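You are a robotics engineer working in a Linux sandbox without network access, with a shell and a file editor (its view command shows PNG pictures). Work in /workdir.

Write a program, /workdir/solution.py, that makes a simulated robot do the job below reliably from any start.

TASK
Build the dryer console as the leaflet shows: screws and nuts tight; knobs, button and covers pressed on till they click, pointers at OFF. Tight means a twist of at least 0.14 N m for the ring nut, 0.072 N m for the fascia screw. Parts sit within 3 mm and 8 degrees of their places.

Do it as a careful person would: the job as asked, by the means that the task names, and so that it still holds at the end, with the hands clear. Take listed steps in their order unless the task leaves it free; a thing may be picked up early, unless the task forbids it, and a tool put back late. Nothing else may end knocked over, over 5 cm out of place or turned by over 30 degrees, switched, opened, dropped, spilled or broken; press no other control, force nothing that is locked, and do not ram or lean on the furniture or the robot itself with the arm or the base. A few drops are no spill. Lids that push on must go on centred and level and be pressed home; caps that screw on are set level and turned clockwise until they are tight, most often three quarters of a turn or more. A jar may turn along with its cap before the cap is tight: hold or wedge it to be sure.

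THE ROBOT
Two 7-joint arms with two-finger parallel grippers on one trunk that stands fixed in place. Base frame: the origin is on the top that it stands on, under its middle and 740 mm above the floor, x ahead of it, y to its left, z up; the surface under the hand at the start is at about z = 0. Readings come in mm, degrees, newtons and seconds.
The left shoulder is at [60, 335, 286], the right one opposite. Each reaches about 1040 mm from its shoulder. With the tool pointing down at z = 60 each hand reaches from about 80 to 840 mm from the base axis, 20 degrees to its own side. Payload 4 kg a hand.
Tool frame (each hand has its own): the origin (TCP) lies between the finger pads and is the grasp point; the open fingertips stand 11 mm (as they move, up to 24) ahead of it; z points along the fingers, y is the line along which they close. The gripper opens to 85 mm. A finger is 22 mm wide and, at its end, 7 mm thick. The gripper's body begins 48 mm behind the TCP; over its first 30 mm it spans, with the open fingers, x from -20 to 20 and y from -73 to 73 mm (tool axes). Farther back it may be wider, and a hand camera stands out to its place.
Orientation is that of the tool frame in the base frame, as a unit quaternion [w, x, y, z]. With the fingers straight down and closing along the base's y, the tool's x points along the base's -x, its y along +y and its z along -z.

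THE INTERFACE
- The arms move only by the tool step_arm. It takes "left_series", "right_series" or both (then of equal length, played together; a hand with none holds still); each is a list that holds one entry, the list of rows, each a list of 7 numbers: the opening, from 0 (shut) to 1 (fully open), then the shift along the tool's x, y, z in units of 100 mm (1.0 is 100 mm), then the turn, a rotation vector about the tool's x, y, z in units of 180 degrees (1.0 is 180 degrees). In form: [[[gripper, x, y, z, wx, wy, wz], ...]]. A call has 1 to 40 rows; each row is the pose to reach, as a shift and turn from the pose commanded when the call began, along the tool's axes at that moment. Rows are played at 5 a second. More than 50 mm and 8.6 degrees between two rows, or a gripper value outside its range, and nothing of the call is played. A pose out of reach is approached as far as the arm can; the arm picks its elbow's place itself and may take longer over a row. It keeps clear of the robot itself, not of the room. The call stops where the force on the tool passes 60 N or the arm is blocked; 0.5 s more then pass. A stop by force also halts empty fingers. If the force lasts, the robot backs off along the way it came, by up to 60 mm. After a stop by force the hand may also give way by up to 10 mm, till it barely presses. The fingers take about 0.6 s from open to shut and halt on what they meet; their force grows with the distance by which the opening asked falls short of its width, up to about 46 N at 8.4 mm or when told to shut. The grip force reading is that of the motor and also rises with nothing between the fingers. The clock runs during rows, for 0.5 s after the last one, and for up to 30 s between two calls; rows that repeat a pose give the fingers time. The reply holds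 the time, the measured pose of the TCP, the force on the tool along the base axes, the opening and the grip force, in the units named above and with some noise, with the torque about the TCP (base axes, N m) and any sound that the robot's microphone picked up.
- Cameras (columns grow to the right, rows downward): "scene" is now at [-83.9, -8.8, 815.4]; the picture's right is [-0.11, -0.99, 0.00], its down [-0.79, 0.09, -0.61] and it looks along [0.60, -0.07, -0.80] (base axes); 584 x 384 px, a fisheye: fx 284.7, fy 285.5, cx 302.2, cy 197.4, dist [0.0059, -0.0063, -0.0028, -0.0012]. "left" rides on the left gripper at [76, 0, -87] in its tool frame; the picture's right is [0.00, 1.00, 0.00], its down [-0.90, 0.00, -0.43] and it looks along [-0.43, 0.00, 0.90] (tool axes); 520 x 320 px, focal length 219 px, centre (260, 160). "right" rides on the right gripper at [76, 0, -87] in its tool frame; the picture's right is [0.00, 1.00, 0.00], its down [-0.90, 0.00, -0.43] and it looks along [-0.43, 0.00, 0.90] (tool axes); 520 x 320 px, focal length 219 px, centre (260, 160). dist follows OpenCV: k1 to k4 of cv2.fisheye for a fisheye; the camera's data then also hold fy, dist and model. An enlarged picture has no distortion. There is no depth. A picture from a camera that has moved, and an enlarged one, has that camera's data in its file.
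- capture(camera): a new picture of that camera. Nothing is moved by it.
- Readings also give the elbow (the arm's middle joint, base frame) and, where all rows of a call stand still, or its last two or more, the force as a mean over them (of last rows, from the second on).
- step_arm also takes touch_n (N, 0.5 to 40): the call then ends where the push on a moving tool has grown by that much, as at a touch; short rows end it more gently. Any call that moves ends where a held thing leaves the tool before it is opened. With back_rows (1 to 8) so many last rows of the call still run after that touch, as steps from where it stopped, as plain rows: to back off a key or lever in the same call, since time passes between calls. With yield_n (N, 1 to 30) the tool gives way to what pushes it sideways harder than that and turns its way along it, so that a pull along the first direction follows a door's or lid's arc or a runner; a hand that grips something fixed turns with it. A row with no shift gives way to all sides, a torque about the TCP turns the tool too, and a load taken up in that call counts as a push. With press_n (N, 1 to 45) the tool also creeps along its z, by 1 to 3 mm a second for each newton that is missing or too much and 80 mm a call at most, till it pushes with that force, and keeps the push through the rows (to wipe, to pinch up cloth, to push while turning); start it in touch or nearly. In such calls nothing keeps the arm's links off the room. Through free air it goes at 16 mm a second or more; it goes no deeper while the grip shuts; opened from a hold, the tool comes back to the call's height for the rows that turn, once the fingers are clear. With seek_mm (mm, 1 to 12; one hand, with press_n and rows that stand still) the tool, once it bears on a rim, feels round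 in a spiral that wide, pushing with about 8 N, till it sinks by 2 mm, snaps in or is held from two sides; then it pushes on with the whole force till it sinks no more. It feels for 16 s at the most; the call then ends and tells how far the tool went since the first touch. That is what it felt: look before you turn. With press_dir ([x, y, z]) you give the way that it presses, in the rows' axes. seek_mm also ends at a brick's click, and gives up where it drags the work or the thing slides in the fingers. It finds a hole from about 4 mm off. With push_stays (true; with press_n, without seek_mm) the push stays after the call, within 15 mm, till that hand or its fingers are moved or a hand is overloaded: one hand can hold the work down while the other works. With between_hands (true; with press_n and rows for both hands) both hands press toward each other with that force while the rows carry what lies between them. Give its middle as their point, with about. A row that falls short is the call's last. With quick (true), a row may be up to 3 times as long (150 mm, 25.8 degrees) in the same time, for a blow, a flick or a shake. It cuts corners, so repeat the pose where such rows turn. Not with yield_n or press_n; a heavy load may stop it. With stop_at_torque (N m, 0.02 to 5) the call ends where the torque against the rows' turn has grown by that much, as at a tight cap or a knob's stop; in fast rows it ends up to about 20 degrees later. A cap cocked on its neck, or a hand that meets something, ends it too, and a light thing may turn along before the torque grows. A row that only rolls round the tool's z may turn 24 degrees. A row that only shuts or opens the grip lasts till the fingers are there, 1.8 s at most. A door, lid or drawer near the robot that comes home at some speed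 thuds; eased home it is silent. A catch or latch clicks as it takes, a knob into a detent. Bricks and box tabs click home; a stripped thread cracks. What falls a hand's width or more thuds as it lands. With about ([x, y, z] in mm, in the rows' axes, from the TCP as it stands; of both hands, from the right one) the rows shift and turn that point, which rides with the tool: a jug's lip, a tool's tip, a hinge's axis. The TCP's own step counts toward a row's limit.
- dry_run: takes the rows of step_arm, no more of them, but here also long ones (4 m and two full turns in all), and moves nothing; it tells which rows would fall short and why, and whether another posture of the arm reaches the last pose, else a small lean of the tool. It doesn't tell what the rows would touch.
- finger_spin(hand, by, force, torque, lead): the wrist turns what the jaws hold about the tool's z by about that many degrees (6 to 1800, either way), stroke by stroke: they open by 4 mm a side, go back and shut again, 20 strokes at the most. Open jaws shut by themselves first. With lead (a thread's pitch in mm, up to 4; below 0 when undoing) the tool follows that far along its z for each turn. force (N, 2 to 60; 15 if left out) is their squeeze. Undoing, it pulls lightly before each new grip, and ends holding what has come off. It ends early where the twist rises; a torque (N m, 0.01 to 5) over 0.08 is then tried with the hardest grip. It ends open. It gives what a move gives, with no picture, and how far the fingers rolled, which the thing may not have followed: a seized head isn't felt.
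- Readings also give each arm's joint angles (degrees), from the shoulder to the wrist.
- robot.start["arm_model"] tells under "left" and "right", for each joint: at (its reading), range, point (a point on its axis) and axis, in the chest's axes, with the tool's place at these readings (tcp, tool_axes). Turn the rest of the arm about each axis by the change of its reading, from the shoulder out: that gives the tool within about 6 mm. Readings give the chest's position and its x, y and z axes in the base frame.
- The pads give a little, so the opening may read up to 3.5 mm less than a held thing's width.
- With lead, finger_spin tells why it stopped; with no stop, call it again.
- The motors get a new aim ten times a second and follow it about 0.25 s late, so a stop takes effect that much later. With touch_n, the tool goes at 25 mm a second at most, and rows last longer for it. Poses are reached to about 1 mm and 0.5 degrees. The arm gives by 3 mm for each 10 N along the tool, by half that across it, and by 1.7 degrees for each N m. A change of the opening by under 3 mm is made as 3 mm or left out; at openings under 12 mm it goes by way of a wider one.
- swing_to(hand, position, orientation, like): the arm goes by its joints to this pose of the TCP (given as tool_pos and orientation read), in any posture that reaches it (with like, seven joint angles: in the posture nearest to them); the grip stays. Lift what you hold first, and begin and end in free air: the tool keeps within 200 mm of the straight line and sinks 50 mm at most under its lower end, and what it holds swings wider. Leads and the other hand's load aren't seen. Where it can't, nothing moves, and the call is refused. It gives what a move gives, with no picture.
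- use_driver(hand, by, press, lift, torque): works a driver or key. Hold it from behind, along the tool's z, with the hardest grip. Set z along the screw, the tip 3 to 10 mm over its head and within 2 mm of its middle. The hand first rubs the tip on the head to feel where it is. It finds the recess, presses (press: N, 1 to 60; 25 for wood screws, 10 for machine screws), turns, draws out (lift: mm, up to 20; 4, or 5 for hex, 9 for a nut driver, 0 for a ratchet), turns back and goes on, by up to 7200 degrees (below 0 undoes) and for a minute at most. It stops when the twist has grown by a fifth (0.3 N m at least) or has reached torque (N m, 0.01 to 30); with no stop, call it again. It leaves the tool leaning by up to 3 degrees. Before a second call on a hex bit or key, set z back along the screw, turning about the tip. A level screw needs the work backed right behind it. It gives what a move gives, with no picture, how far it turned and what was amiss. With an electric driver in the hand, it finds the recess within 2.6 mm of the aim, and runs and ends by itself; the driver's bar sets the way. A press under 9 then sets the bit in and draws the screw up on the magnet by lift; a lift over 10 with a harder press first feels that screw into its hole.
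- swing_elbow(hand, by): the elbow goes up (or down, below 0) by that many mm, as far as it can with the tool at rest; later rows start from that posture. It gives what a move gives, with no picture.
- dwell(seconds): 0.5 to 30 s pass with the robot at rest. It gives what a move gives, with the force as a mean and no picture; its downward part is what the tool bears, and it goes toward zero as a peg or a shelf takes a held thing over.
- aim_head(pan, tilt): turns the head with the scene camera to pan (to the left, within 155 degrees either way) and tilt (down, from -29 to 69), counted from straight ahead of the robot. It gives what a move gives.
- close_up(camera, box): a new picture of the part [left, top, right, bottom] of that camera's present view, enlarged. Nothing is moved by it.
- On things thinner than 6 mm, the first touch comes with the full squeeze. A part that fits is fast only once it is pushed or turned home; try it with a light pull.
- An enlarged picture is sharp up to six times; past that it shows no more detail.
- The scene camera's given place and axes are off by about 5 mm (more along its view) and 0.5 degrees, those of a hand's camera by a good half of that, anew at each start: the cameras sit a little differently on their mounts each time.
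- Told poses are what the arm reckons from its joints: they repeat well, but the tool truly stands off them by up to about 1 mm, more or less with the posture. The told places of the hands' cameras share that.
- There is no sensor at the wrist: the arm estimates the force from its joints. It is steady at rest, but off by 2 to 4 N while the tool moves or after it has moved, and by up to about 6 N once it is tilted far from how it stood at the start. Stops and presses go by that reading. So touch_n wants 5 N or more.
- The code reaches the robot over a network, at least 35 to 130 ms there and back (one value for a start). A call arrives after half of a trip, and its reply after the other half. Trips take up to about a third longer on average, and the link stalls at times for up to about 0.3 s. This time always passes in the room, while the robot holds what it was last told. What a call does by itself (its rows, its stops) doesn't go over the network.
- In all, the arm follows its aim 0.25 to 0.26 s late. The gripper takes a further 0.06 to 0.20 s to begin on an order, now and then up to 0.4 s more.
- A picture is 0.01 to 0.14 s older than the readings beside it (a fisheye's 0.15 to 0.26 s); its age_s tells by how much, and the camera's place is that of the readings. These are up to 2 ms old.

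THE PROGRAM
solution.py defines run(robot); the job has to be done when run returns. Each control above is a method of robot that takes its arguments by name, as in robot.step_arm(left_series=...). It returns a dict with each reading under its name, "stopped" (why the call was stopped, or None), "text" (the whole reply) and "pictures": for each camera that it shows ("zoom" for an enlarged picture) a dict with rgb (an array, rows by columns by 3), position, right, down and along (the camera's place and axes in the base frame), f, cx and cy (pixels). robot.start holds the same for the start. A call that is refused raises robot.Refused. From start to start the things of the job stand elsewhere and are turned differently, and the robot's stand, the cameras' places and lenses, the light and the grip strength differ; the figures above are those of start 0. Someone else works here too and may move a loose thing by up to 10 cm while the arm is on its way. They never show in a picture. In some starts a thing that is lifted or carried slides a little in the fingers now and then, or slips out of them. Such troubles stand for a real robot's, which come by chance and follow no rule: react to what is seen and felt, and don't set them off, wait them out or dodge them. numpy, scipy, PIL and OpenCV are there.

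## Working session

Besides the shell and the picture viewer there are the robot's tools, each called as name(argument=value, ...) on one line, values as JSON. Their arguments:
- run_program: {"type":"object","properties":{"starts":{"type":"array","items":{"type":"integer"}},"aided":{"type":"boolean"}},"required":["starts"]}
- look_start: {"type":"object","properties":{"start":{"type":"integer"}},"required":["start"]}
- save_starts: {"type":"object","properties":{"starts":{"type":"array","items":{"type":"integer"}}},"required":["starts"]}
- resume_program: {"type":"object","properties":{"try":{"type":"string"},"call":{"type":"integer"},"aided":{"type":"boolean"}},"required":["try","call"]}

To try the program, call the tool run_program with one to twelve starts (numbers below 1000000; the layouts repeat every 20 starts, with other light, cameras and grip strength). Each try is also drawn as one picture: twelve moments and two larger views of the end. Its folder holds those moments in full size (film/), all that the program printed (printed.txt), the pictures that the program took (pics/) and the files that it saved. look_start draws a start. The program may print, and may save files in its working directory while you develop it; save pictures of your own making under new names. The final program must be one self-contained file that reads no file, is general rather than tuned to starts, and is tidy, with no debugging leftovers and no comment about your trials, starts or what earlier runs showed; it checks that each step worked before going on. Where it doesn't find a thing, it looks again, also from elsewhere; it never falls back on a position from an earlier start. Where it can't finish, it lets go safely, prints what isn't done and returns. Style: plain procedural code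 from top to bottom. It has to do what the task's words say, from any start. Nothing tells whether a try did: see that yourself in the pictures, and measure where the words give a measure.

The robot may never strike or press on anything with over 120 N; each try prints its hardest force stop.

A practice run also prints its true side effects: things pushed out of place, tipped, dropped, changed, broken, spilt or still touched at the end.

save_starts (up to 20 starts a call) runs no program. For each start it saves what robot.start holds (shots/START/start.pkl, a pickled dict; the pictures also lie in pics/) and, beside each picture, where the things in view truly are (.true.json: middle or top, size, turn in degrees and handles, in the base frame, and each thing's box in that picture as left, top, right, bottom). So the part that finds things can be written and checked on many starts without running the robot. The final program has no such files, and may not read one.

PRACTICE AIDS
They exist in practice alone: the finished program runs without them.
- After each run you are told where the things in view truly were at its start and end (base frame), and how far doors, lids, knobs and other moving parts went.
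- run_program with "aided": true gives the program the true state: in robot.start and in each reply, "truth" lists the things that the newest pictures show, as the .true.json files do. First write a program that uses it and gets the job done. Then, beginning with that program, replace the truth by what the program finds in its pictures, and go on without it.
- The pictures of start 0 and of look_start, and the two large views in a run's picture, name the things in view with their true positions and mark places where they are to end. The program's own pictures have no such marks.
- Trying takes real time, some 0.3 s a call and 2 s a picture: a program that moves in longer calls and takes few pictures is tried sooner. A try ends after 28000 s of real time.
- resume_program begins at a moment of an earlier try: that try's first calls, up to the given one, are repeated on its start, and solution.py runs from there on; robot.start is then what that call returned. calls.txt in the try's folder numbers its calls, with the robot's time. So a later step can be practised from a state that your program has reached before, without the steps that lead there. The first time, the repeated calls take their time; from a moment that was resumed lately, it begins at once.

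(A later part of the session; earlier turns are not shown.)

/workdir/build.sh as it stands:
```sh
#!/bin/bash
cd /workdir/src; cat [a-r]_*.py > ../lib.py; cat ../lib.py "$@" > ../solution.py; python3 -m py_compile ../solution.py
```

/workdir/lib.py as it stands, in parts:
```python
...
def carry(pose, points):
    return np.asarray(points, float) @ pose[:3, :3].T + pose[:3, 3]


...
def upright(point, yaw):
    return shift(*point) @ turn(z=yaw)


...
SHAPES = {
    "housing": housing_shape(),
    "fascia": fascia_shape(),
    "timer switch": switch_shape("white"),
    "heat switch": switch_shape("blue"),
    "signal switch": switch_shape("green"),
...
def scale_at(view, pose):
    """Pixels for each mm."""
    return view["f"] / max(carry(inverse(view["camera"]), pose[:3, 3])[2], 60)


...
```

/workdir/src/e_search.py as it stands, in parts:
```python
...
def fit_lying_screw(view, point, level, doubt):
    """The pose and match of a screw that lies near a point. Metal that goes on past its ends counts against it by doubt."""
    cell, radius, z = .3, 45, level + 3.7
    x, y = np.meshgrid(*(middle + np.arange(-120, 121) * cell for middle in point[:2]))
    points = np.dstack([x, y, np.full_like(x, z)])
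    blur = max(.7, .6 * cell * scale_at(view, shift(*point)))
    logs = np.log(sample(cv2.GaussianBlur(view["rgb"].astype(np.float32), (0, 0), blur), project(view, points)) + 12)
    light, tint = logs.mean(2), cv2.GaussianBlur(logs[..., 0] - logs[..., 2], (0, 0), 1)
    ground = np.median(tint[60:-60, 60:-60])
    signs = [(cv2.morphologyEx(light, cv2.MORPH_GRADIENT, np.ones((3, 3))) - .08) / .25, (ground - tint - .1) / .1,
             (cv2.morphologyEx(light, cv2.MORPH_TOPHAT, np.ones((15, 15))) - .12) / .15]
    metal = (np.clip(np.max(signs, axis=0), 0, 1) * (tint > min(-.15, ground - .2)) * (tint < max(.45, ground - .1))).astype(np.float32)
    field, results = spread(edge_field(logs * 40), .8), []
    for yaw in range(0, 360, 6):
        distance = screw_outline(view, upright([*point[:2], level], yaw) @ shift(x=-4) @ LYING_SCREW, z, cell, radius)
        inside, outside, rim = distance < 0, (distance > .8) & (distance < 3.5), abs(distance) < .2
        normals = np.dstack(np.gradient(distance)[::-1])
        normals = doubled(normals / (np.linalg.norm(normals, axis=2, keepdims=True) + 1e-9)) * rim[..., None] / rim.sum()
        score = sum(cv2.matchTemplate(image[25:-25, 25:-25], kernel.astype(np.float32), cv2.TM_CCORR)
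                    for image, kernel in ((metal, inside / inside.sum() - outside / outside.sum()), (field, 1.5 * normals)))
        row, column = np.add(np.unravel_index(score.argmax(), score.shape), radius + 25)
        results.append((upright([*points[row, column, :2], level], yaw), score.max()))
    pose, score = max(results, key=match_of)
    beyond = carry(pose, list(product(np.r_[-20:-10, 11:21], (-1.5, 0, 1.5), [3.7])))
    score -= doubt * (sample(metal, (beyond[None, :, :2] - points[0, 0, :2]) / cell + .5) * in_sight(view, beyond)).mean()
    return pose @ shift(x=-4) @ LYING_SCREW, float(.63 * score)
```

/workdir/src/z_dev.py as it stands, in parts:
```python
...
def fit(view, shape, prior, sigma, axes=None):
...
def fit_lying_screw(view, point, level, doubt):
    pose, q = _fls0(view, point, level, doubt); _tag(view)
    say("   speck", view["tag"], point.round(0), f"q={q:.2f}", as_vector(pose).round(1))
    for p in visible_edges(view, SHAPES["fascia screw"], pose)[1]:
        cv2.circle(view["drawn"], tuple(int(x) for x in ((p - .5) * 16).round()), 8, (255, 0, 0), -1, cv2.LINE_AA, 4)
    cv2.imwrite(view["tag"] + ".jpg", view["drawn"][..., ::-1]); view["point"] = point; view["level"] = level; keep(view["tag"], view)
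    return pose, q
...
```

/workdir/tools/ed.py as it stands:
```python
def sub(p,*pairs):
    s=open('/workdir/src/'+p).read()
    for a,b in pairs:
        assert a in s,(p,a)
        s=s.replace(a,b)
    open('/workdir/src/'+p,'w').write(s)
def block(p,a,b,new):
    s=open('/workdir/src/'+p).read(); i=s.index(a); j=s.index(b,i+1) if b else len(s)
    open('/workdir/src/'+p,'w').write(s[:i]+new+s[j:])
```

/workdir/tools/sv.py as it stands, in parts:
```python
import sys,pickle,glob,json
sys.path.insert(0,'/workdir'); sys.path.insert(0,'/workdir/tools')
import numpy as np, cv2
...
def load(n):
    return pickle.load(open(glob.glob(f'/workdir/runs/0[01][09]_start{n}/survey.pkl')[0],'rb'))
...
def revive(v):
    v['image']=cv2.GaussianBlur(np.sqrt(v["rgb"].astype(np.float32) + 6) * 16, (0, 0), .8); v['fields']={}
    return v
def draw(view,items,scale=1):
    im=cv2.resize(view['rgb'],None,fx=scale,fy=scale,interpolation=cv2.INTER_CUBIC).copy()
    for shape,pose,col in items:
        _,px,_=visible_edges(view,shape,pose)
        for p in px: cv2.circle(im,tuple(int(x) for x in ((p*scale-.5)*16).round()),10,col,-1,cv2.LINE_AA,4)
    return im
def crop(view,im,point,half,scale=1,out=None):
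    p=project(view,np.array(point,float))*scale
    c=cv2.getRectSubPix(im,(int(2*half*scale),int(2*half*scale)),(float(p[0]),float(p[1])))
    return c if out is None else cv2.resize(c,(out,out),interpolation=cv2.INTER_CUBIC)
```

View /workdir/view/a.png

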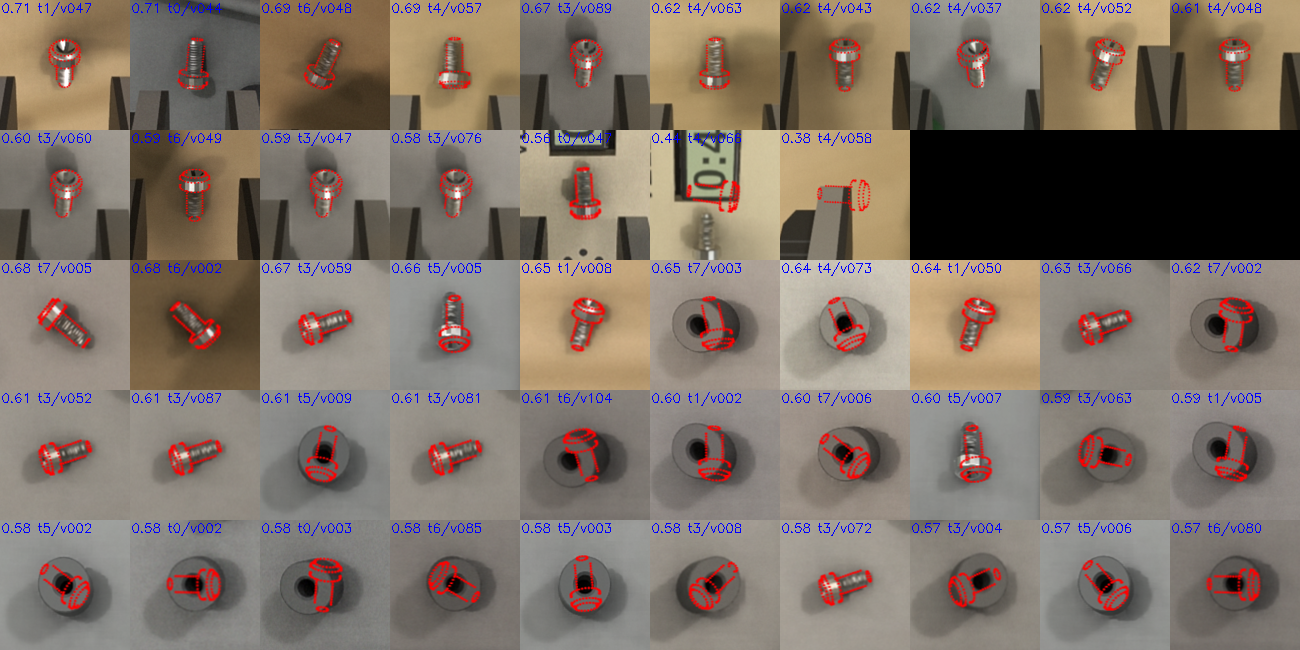

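```bash
cd /workdir && python3 - <<'EOF'
import sys; sys.path.insert(0,'tools')
from ed import *
block('e_search.py','    ground = np.median(tint','    field, results','''    ground = np.median(tint[60:-60, 60:-60])
    glint = np.minimum(cv2.morphologyEx(light, cv2.MORPH_TOPHAT, np.ones((15, 15))), light - np.median(light[60:-60, 60:-60]))
    signs = [(cv2.morphologyEx(light, cv2.MORPH_GRADIENT, np.ones((3, 3))) - .08) / .25, (ground - tint - .1) / .1, (glint - .12) / .15]
    metal = (np.clip(np.max(signs, axis=0), 0, 1) * (tint > min(-.15, ground - .2)) * (tint < max(.45, ground - .1))).astype(np.float32)
''')
sub('e_search.py',('''        row, column = np.add(np.unravel''','''        score -= np.hypot(x - point[0], y - point[1])[radius + 25:-radius - 25, radius + 25:-radius - 25] / (300 if doubt else 60)
        row, column = np.add(np.unravel'''))
EOF
./build.sh z_dev.py; cat > /tmp/a.py <<'EOF'
import sys,time; sys.path.insert(0,'/workdir/tools')
from sv import *
from multiprocessing import Pool
def one(f):
    v=pickle.load(open(f,'rb'))
    if 'point' not in v: return
    near=v['tool'][2,3]<200
    revive(v); pose,q=fit_lying_screw(v,v['point'],v['level'],0 if near else 1.3)
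    q2=fit(v,SHAPES['post'],upright([*carry(pose,[0,0,8])[:2],4],0),[5,5,.1,.01,.01,.01])[1] if q>.4 else 0
    v['covers']=[]
    c=crop(v,draw(v,[(SHAPES['fascia screw'],pose,(255,0,0))]),carry(pose,[0,0,8]),20*scale_at(v,pose),1,100).copy(); cv2.putText(c,f'{q:.2f} p{q2:.2f}',(1,12),0,.42,(0,0,255),1)
    return near,q,c
R=[r for r in Pool(2).map(one,sorted(glob.glob(f'/workdir/runs/025*/v*.pkl'))) if r]
R.sort(key=lambda r:-r[1]); A=[r[2] for r in R if r[0]][-13:]+[r[2] for r in R if not r[0]][13:65]
cv2.imwrite('/workdir/view/a.png',np.vstack([np.hstack(A[i:i+13]) for i in range(0,65,13)])[...,::-1])
EOF
OMP_NUM_THREADS=1 python3 /tmp/a.py
```

```text
(no output)
```

View /workdir/view/a.png

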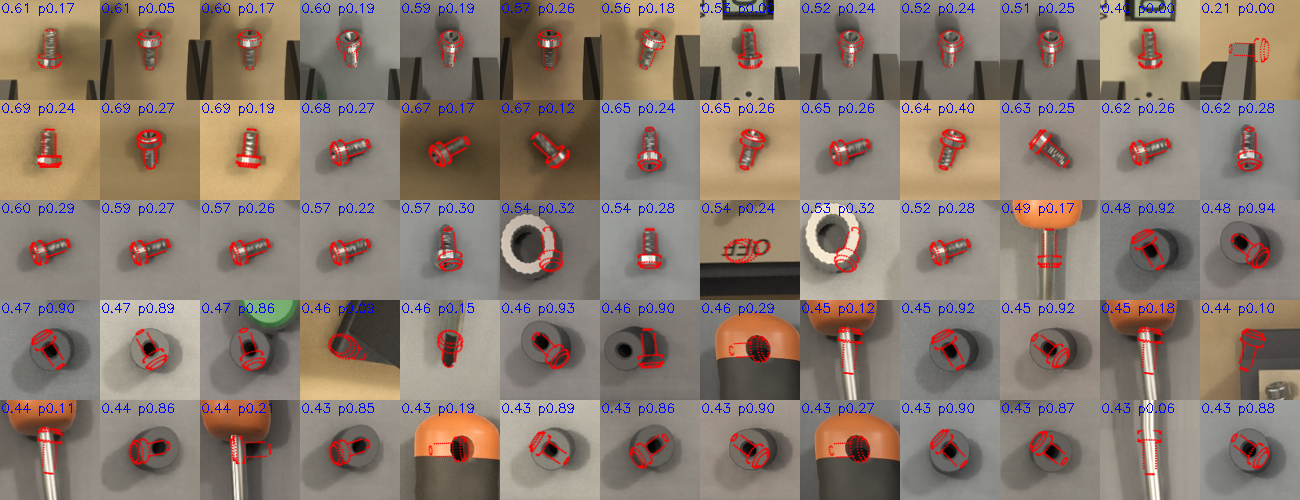

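```bash
cd /workdir && wc -l src/*.py && cat build.sh && cat src/a_geom.py src/b_shapes.py
```

```text
   98 src/a_geom.py
  185 src/b_shapes.py
  134 src/c_motion.py
  255 src/d_vision.py
  197 src/e_search.py
  122 src/f_world.py
  150 src/g_travel.py
  258 src/h_handle.py
   69 src/i_job.py
   10 src/t_a.py
  110 src/z_dev.py
 1588 total
#!/bin/bash
cd /workdir/src; cat [a-r]_*.py > ../lib.py; cat ../lib.py "$@" > ../solution.py; python3 -m py_compile ../solution.py
"""Builds the dryer console as its leaflet shows.

Lengths are in mm, angles in degrees, forces in N. A pose is a 4 x 4 matrix. Every part has its origin
in the middle of its foot; its x runs along the console toward the start button, its y toward OFF.
"""
from itertools import product

import cv2
import numpy as np
from scipy.optimize import least_squares
from scipy.spatial.transform import Rotation

HANDS = ("left", "right")
SIDE = {"left": 1, "right": -1}
SHOULDER = {"left": np.array([60., 335., 286.]), "right": np.array([60., -335., 286.])}
UPPER_ARM, FOREARM, WRIST_TO_TCP = 420.8, 314.4, 309.5
DOWN = np.diag([-1., 1., -1., 1.])

READINGS = {}   # the newest readings of the robot
GRIP = {}       # the opening last asked of each hand
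MOUNT = {}      # each hand camera's pose in its tool frame: as told, and as measured
PLACE = {}      # where the housing, the trays and the leaflet were last seen
LOOSE = []      # the loose parts that have been seen: name, pose and match of each
LOST = []       # places where a part went missing and that haven't been searched since
WANTED = {}     # how many parts of each name are still to be fitted
RANDOM = np.random.default_rng(0)


class Mishap(Exception):
    """An attempt went wrong; another may do better."""


class Trouble(Exception):
    """A step can't be done."""


# ---------------------------------------------------------------- poses

def shift(x=0., y=0., z=0.):
    pose = np.eye(4)
    pose[:3, 3] = x, y, z
    return pose


def turn(x=0., y=0., z=0.):
    pose = np.eye(4)
    pose[:3, :3] = Rotation.from_rotvec([x, y, z], degrees=True).as_matrix()
    return pose


def inverse(pose):
    return np.linalg.inv(pose)


def carry(pose, points):
    return np.asarray(points, float) @ pose[:3, :3].T + pose[:3, 3]


def as_vector(pose):
    return np.r_[pose[:3, 3], Rotation.from_matrix(pose[:3, :3]).as_rotvec(degrees=True)]


def as_pose(vector):
    return shift(*vector[:3]) @ turn(*vector[3:])


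def wrap(angle, period=360.):
    return (angle + period / 2) % period - period / 2


def bearing(vector):
    return np.degrees(np.arctan2(vector[1], vector[0]))


def yaw_of(pose):
    return bearing(pose[:3, 0])


def tilt_of(pose):
    return np.degrees(np.arccos(np.clip(pose[2, 2], -1, 1)))


def angle_between(a, b):
    return np.linalg.norm(as_vector(inverse(a) @ b)[3:])


def upright(point, yaw):
    return shift(*point) @ turn(z=yaw)


def apart(a, b):
    return np.linalg.norm(a[:2, 3] - b[:2, 3])


def raised(pose, by):
    return shift(z=by) @ pose


# ---------------------------------------------------------------- shapes
# An edge is a row of points with their directions. Blocks and drums hide what lies behind them.

def line(a, b, step=2.5, margin=1.2):
    a, b = np.array(a, float), np.array(b, float)
    length = np.linalg.norm(b - a)
    along = np.linspace(margin, length - margin, max(2, int(length / step)))
    return np.c_[a + np.outer(along, b - a) / length, np.tile((b - a) / length, (len(along), 1))]


def frame(hx, hy, z, x=0., y=0., step=2.5, margin=1.2):
    corners = [(x - hx, y - hy, z), (x + hx, y - hy, z), (x + hx, y + hy, z), (x - hx, y + hy, z)]
    return np.vstack([line(corners[i - 1], corners[i], step, margin) for i in range(4)])


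def ring(r, z, x=0., y=0., step=2.):
    a = np.linspace(0, 2 * np.pi, max(12, int(2 * np.pi * r / step)), endpoint=False)
    return np.c_[x + r * np.cos(a), y + r * np.sin(a), z + 0 * a, -np.sin(a), np.cos(a), 0 * a]


def cage(hx, hy, z0, z1):
    posts = [line((x, y, z0), (x, y, z1), 4.) for x in (-hx, hx) for y in (-hy, hy)]
    return np.vstack([frame(hx, hy, z0, step=4.), frame(hx, hy, z1)] + posts)


def make_shape(edges, blocks=(), drums=(), face=0., period=360., size=20., colour=None, dabs=(), tilt=.3):
    """face: height of the edges that it is searched by; period: the turn after which they look the same;
    dabs: points that have its colour; tilt: how far it may lean where it lies."""
    cell = float(np.clip(size / 19, 1., 4.))
    play = [max(cell, 1.5), max(cell, 1.5), 1.5 + tilt / 2, tilt, tilt, np.degrees(cell / size) if period else .01]
    return dict(edges=np.vstack(edges), blocks=list(blocks), drums=list(drums), face=face, period=period, rest=np.eye(4),
                size=size, colour=colour, dabs=np.array(dabs, float).reshape(-1, 3), cell=cell, play=play)


def solid(blocks):
    return dict(blocks=blocks, drums=[], rest=np.eye(4))


def dabs_round(r, z):
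    return ring(r, z, step=9.)[:, :3]


def tip_length(width):
    """How far the fingertips stand ahead of the TCP at this opening."""
    return np.sqrt(57.15 ** 2 - (width / 2 - 5.9) ** 2) - 32.75


def gripper_blocks(width):
    half, tip = width / 2, tip_length(width)
    blocks = [(-38, 38, -42, 42, -160, -62), (-20, 20, -74, 74, -80, -46)]
    for x, inner, outer, back, front in ((11.8, half - .3, half + 7.3, tip - 40, tip),
                                         (11.8, half + 5, half + 17, tip - 45, tip - 8),
                                         (16, half, half + 28, tip - 70, tip - 35),
                                         (20.5, min(half, 6 + half / 2), half + 24, -62, tip - 48)):
        blocks += [(-x, x, inner, outer, back, front), (-x, x, -outer, -inner, back, front)]
    return blocks


def hand_points(width):
    """Points on the outside of the fingers, the gripper, its camera and the wrist, in the tool frame."""
    half, tip = width / 2, tip_length(width)
    cuts = [(6.5, 0, 7, 0), (9.6, 0, 7, 1.5), (11, 0, 7, 5), (11, 0, 7, 14), (11, 0, 7, 26), (7.5, 7, 11.5, 6),
            (7.5, 7, 14, 13), (7.5, 7, 14, 26), (14, 0, 32, 43)]
    points = [frame(hx, (outer - inner) / 2, tip - back, 0, side * (half + (inner + outer) / 2), 4., 0.)
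              for hx, inner, outer, back in cuts for side in (-1, 1)]
    boxes = [(18, 64 + half / 4, -65, 0), (12, 22, -85, -40), (12, 22, -122, -40), (17, 20, -85, 85), (27, 45, -140, 65)]
    points += [frame(*box, step=15., margin=0.) for box in boxes] + [ring(44, z, step=20.) for z in range(-100, -350, -60)]
    return np.vstack(points)[:, :3]


def finger_shape(width):
    """The outline that the two fingertips show to the hand's camera, in the tool frame."""
    tip, edges = tip_length(width), []
    for side in (-1, 1):
        inner, outer = side * width / 2, side * (width / 2 + 6.5)
        edges += [line((10.27, inner, tip - 2.4), (10.27, outer, tip - 2.4), .3),
                  line((11, outer, tip - 4), (11, outer, tip - 14), .8),
                  line((6, inner, tip), (-6, inner, tip), 1.), line((-11, inner, tip - 4), (-11, inner, tip - 31), 1.5)]
        a = np.radians(np.linspace(100, 170, 6))
        edges.append(np.c_[5 * np.cos(a) - 6, inner + 0 * a, tip - 5 + 5 * np.sin(a), -np.sin(a), 0 * a, np.cos(a)])
    return make_shape(edges)


SEAT_X = {"timer switch": -155.2, "heat switch": -82., "signal switch": -8.8,
          "buzzer": 48.2, "time display": 108.1, "start switch": 168.1}
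ROTARY = ("timer switch", "heat switch", "signal switch")
TAB_Y = dict.fromkeys(ROTARY, 20.5) | {"time display": 17.5}
KEYED = (*TAB_Y, "housing", "fascia", "control knob")
SCREW_X = 212.
TRAYS = {"left": "knob tray", "right": "switch tray"}
WORK_AREA = np.array([(150., -850.), (850., 480.)])
TRAY_Z, FLOOR_Z, RIM_Z, FASCIA_Z, REST_Z = 4., 5., 33., 38., 16.
SCREW_HEAD = 12.2                                   # from a screw's tip to the middle of its head
LYING_SCREW = shift(z=4.65) @ turn(y=-76) @ shift(z=-SCREW_HEAD)    # its head over the origin, its tip toward x
BOARD = shift(z=5) @ turn(x=60)                     # the leaflet's board, from the left end of its foot


def housing_shape():
    edges = [frame(229.8, 35.7, RIM_Z, step=4.), frame(198.2, 26.3, RIM_Z, step=4.)]
    edges += [line((-230, y, 3.8), (230, y, 3.8), 8.) for y in (-47.8, 47.8)]
    edges += [ring(2.78, RIM_Z, x, step=1.) for x in (-SCREW_X, SCREW_X)]
    edges += [ring(r, 13.4, SEAT_X["buzzer"], step=3.) for r in (11.34, 14.6)]
    pockets = [(name, 17.25, 17.25) for name in ROTARY] + [("time display", 22.3, 14.25), ("start switch", 11.3, 11.3)]
    for name, hx, hy in pockets:
        edges += [frame(hx + wall, hy + wall, z, SEAT_X[name], step=3., margin=2.) for wall, z in ((0, 13.2), (3.3, 13.4))]
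    edges += [frame(13.15, 13.15, 3.9, SEAT_X[name], step=3.) for name in ROTARY]
    walls = [(-230, 230, 26.2, 35.8, 0, RIM_Z), (-230, 230, -35.8, -26.2, 0, RIM_Z),
             (198.1, 230, -35.8, 35.8, 0, RIM_Z), (-230, -198.1, -35.8, 35.8, 0, RIM_Z), (-230, 230, -48, 48, 0, 3.8)]
    return make_shape(edges, walls, face=RIM_Z, period=180., size=235., colour="dark",
                      dabs=[(x, y, RIM_Z) for x in range(-220, 221, 20) for y in (-31, 31)])


def fascia_shape():
    edges = [frame(222, 29, 5, step=4.), frame(18, 10, 5, SEAT_X["time display"]), ring(5, 5, SEAT_X["start switch"], step=1.5)]
    edges += [ring(6.7, 5, SEAT_X[name], step=1.5) for name in ROTARY] + [ring(3, 5, x, step=1.) for x in (-SCREW_X, SCREW_X)]
    edges += [ring(1.15, 5, SEAT_X["buzzer"] + x, y) for x, y in [(0, 0), *ring(6, 0, step=4.)[::2, :2]]]
    return make_shape(edges, [(-222, 222, -29, 29, 0, 5)], face=5., period=180., size=225., colour="cream",
                      dabs=[(x, y, 5) for x in range(-210, 211, 20) for y in (-15, 15)])


def switch_shape(colour):
    edges = [cage(16.7, 16.7, .25, 27.9), ring(5.9, 42), ring(2.2, 56), frame(6.2, 3, 16.2, y=19.8)]
    return make_shape(edges, [(-16.9, 16.9, -16.9, 16.9, 0, 28), (-6.3, 6.3, 16, 23, 4, 16.3)],
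                      [(0, 0, 6, 28, 42), (0, 0, 3, 43, 55.3)], 27.9, 90., 26., colour, dabs_round(13, 28))


def cover_shape():
    edges = [frame(17.65, 39.65, 22)] + [line((x, -36, 12), (x, 36, 12), 5.) for x in (-17.65, 17.65)]
    edges += [line((-17.65, y, 0), (17.65, y, 0), 4.) for y in (-39.65, 39.65)]
    edges += [line((x, y, 0), (x, y, 22), 4.) for x in (-17.65, 17.65) for y in (-39.65, 39.65)]
    blocks = [(-17.8, 17.8, -39.8, 39.8, 12, 22), (-17.8, 17.8, 36.7, 39.8, 0, 22), (-17.8, 17.8, -39.8, -36.7, 0, 22)]
    return make_shape(edges, blocks, [], 22., 180., 45., "dark", [(x, y, 22) for x in (-10, 10) for y in range(-30, 31, 15)], 4.)


def tray_shape(hx, hy, z):
    edges = [frame(hx - d, hy - d, z, step=6., margin=14.) for d in (0., 2.6)]
    rims = [(-hx, hx, y - 2, y + 2, 0, z) for y in (2 - hy, hy - 2)] + [(x - 2, x + 2, -hy, hy, 0, z) for x in (2 - hx, hx - 2)]
    return make_shape(edges, rims, [], z, 180., 190.) | dict(extent=(hx, hy))


SHAPES = {
    "housing": housing_shape(),
    "fascia": fascia_shape(),
    "timer switch": switch_shape("white"),
    "heat switch": switch_shape("blue"),
    "signal switch": switch_shape("green"),
    "buzzer": make_shape([ring(10.95, .2), ring(10.95, 25), ring(2, 26)], [], [(0, 0, 11, 0, 25)],
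                         25., 0., 12., "orange", dabs_round(7, 26)),
    "time display": make_shape([cage(21.8, 13.7, .25, 27.8), frame(16.05, 7.05, 33.1, step=1.5)],
                               [(-21.9, 21.9, -13.9, 13.9, 0, 27.9), (-17.4, 17.4, -9.2, 9.2, 28, 33), (-6.3, 6.3, 13, 20, 4, 16.3)],
                               [], 30.5, 180., 27., "dark", [(x, y, 28) for x in (-20, -10, 0, 10, 20) for y in (-11.5, 11.5)]),
    "start switch": make_shape([cage(10.8, 10.8, .25, 27.8), ring(3.6, 43)], [(-10.9, 10.9, -10.9, 10.9, 0, 27.9)],
                               [(0, 0, 4, 28, 42.5)], 27.8, 90., 16., "red", dabs_round(8, 28)),
    "end cover": cover_shape(),
    "ring nut": make_shape([ring(10.6, 0), ring(10.6, 8.1), ring(6.8, 8.1)], [], [(0, 0, 10.6, 0, 8.1)],
                           8., 0., 12., "grey", dabs_round(8.7, 8)),
    "control knob": make_shape([ring(17.8, 0), ring(17.8, 7.9), ring(15.7, 23.7), ring(13.9, 25.9)], [],
                               [(0, 0, 17.8, 0, 7.9), (0, 0, 15.6, 7.9, 23.7), (0, 0, 13.9, 23.7, 25.9)],
                               24., 0., 19., "dark", dabs_round(10, 26)),
    "start button": make_shape([ring(10.9, 0), ring(10.9, 11.3), ring(9.4, 12.9)], [], [(0, 0, 10.9, 0, 11.3), (0, 0, 9.4, 11.3, 12.9)],
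                               12., 0., 12., "green", dabs_round(6, 13)),
    "fascia screw": make_shape([ring(r, z, step=1.) for r, z in ((1.6, 0), (4.45, 10.7), (4.45, 13.7), (3.5, 14.8))], [],
                               [(0, 0, 2.4, 1.3, 10.7), (0, 0, 4.45, 10.7, 13.7), (0, 0, 3.5, 13.7, 14.8)], 14., 0., 10., "grey"),
    "post": make_shape([ring(7.75, 0), ring(7.75, 13.5), ring(2.6, 13.5, step=1.)], [], [(0, 0, 7.75, 0, 13.5)], 13.5, 0., 9.),
    "knob tray": tray_shape(93, 163, 17.5),
    "switch tray": tray_shape(89, 164, 12.),
    "leaflet": make_shape([frame(210, 148.5, 0, -210, 148.5, 5.)], [(-420, 0, 0, 297, -170, 0)], size=400.) | dict(rest=BOARD),
}

# How each part is handled. width: between the pads; tips: the height at which the fingertips grasp it; yaws: of the
# hand on it; asides: how far off the pads' middle it may be held; mouth and stop: its heights over its seat where it
# meets the seat's mouth and where it comes to a stop.
ALL_ROUND, ASIDES = range(0, 360, 15), (0, 3, -3, 7, -7)
HANDLING = {name: dict(zip(("width", "tips", "yaws", "asides", "mouth", "stop"), row), base=np.eye(4)) for name, *row in (
    *((name, 33.9, 15., (90, 270), ASIDES, 8.5, 0.) for name in ROTARY),
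    ("buzzer", 21.8, 13., ALL_ROUND, ASIDES, 8.5, 0.),
    ("time display", 43.9, 15., (90, 270), ASIDES, 8.5, 0.),
    ("start switch", 21.8, 16., (0, 90, 180, 270), ASIDES, 8.5, 0.),
    ("fascia", 58., .7, (0, 180), ASIDES, 15., 0.),
    ("fascia screw", 8.7, 7., ALL_ROUND, ASIDES, 10.5, 5.5),
    ("ring nut", 21.2, 1., ALL_ROUND, ASIDES, 9., 4.5),
    ("start button", 21.6, 4., ALL_ROUND, ASIDES, 7.5, 3.),
    ("control knob", 31.9, 12., ALL_ROUND, ASIDES, 21., 3.),
    ("end cover", 36., 13., (90, 270), (0, 14, -14, 24, -24), 7., 3.4))}
SCREW_ON_ITS_SIDE = HANDLING["fascia screw"] | dict(tips=1., yaws=(0, 180), asides=(7.5, 5, 9, 0, -7), base=inverse(LYING_SCREW))
```

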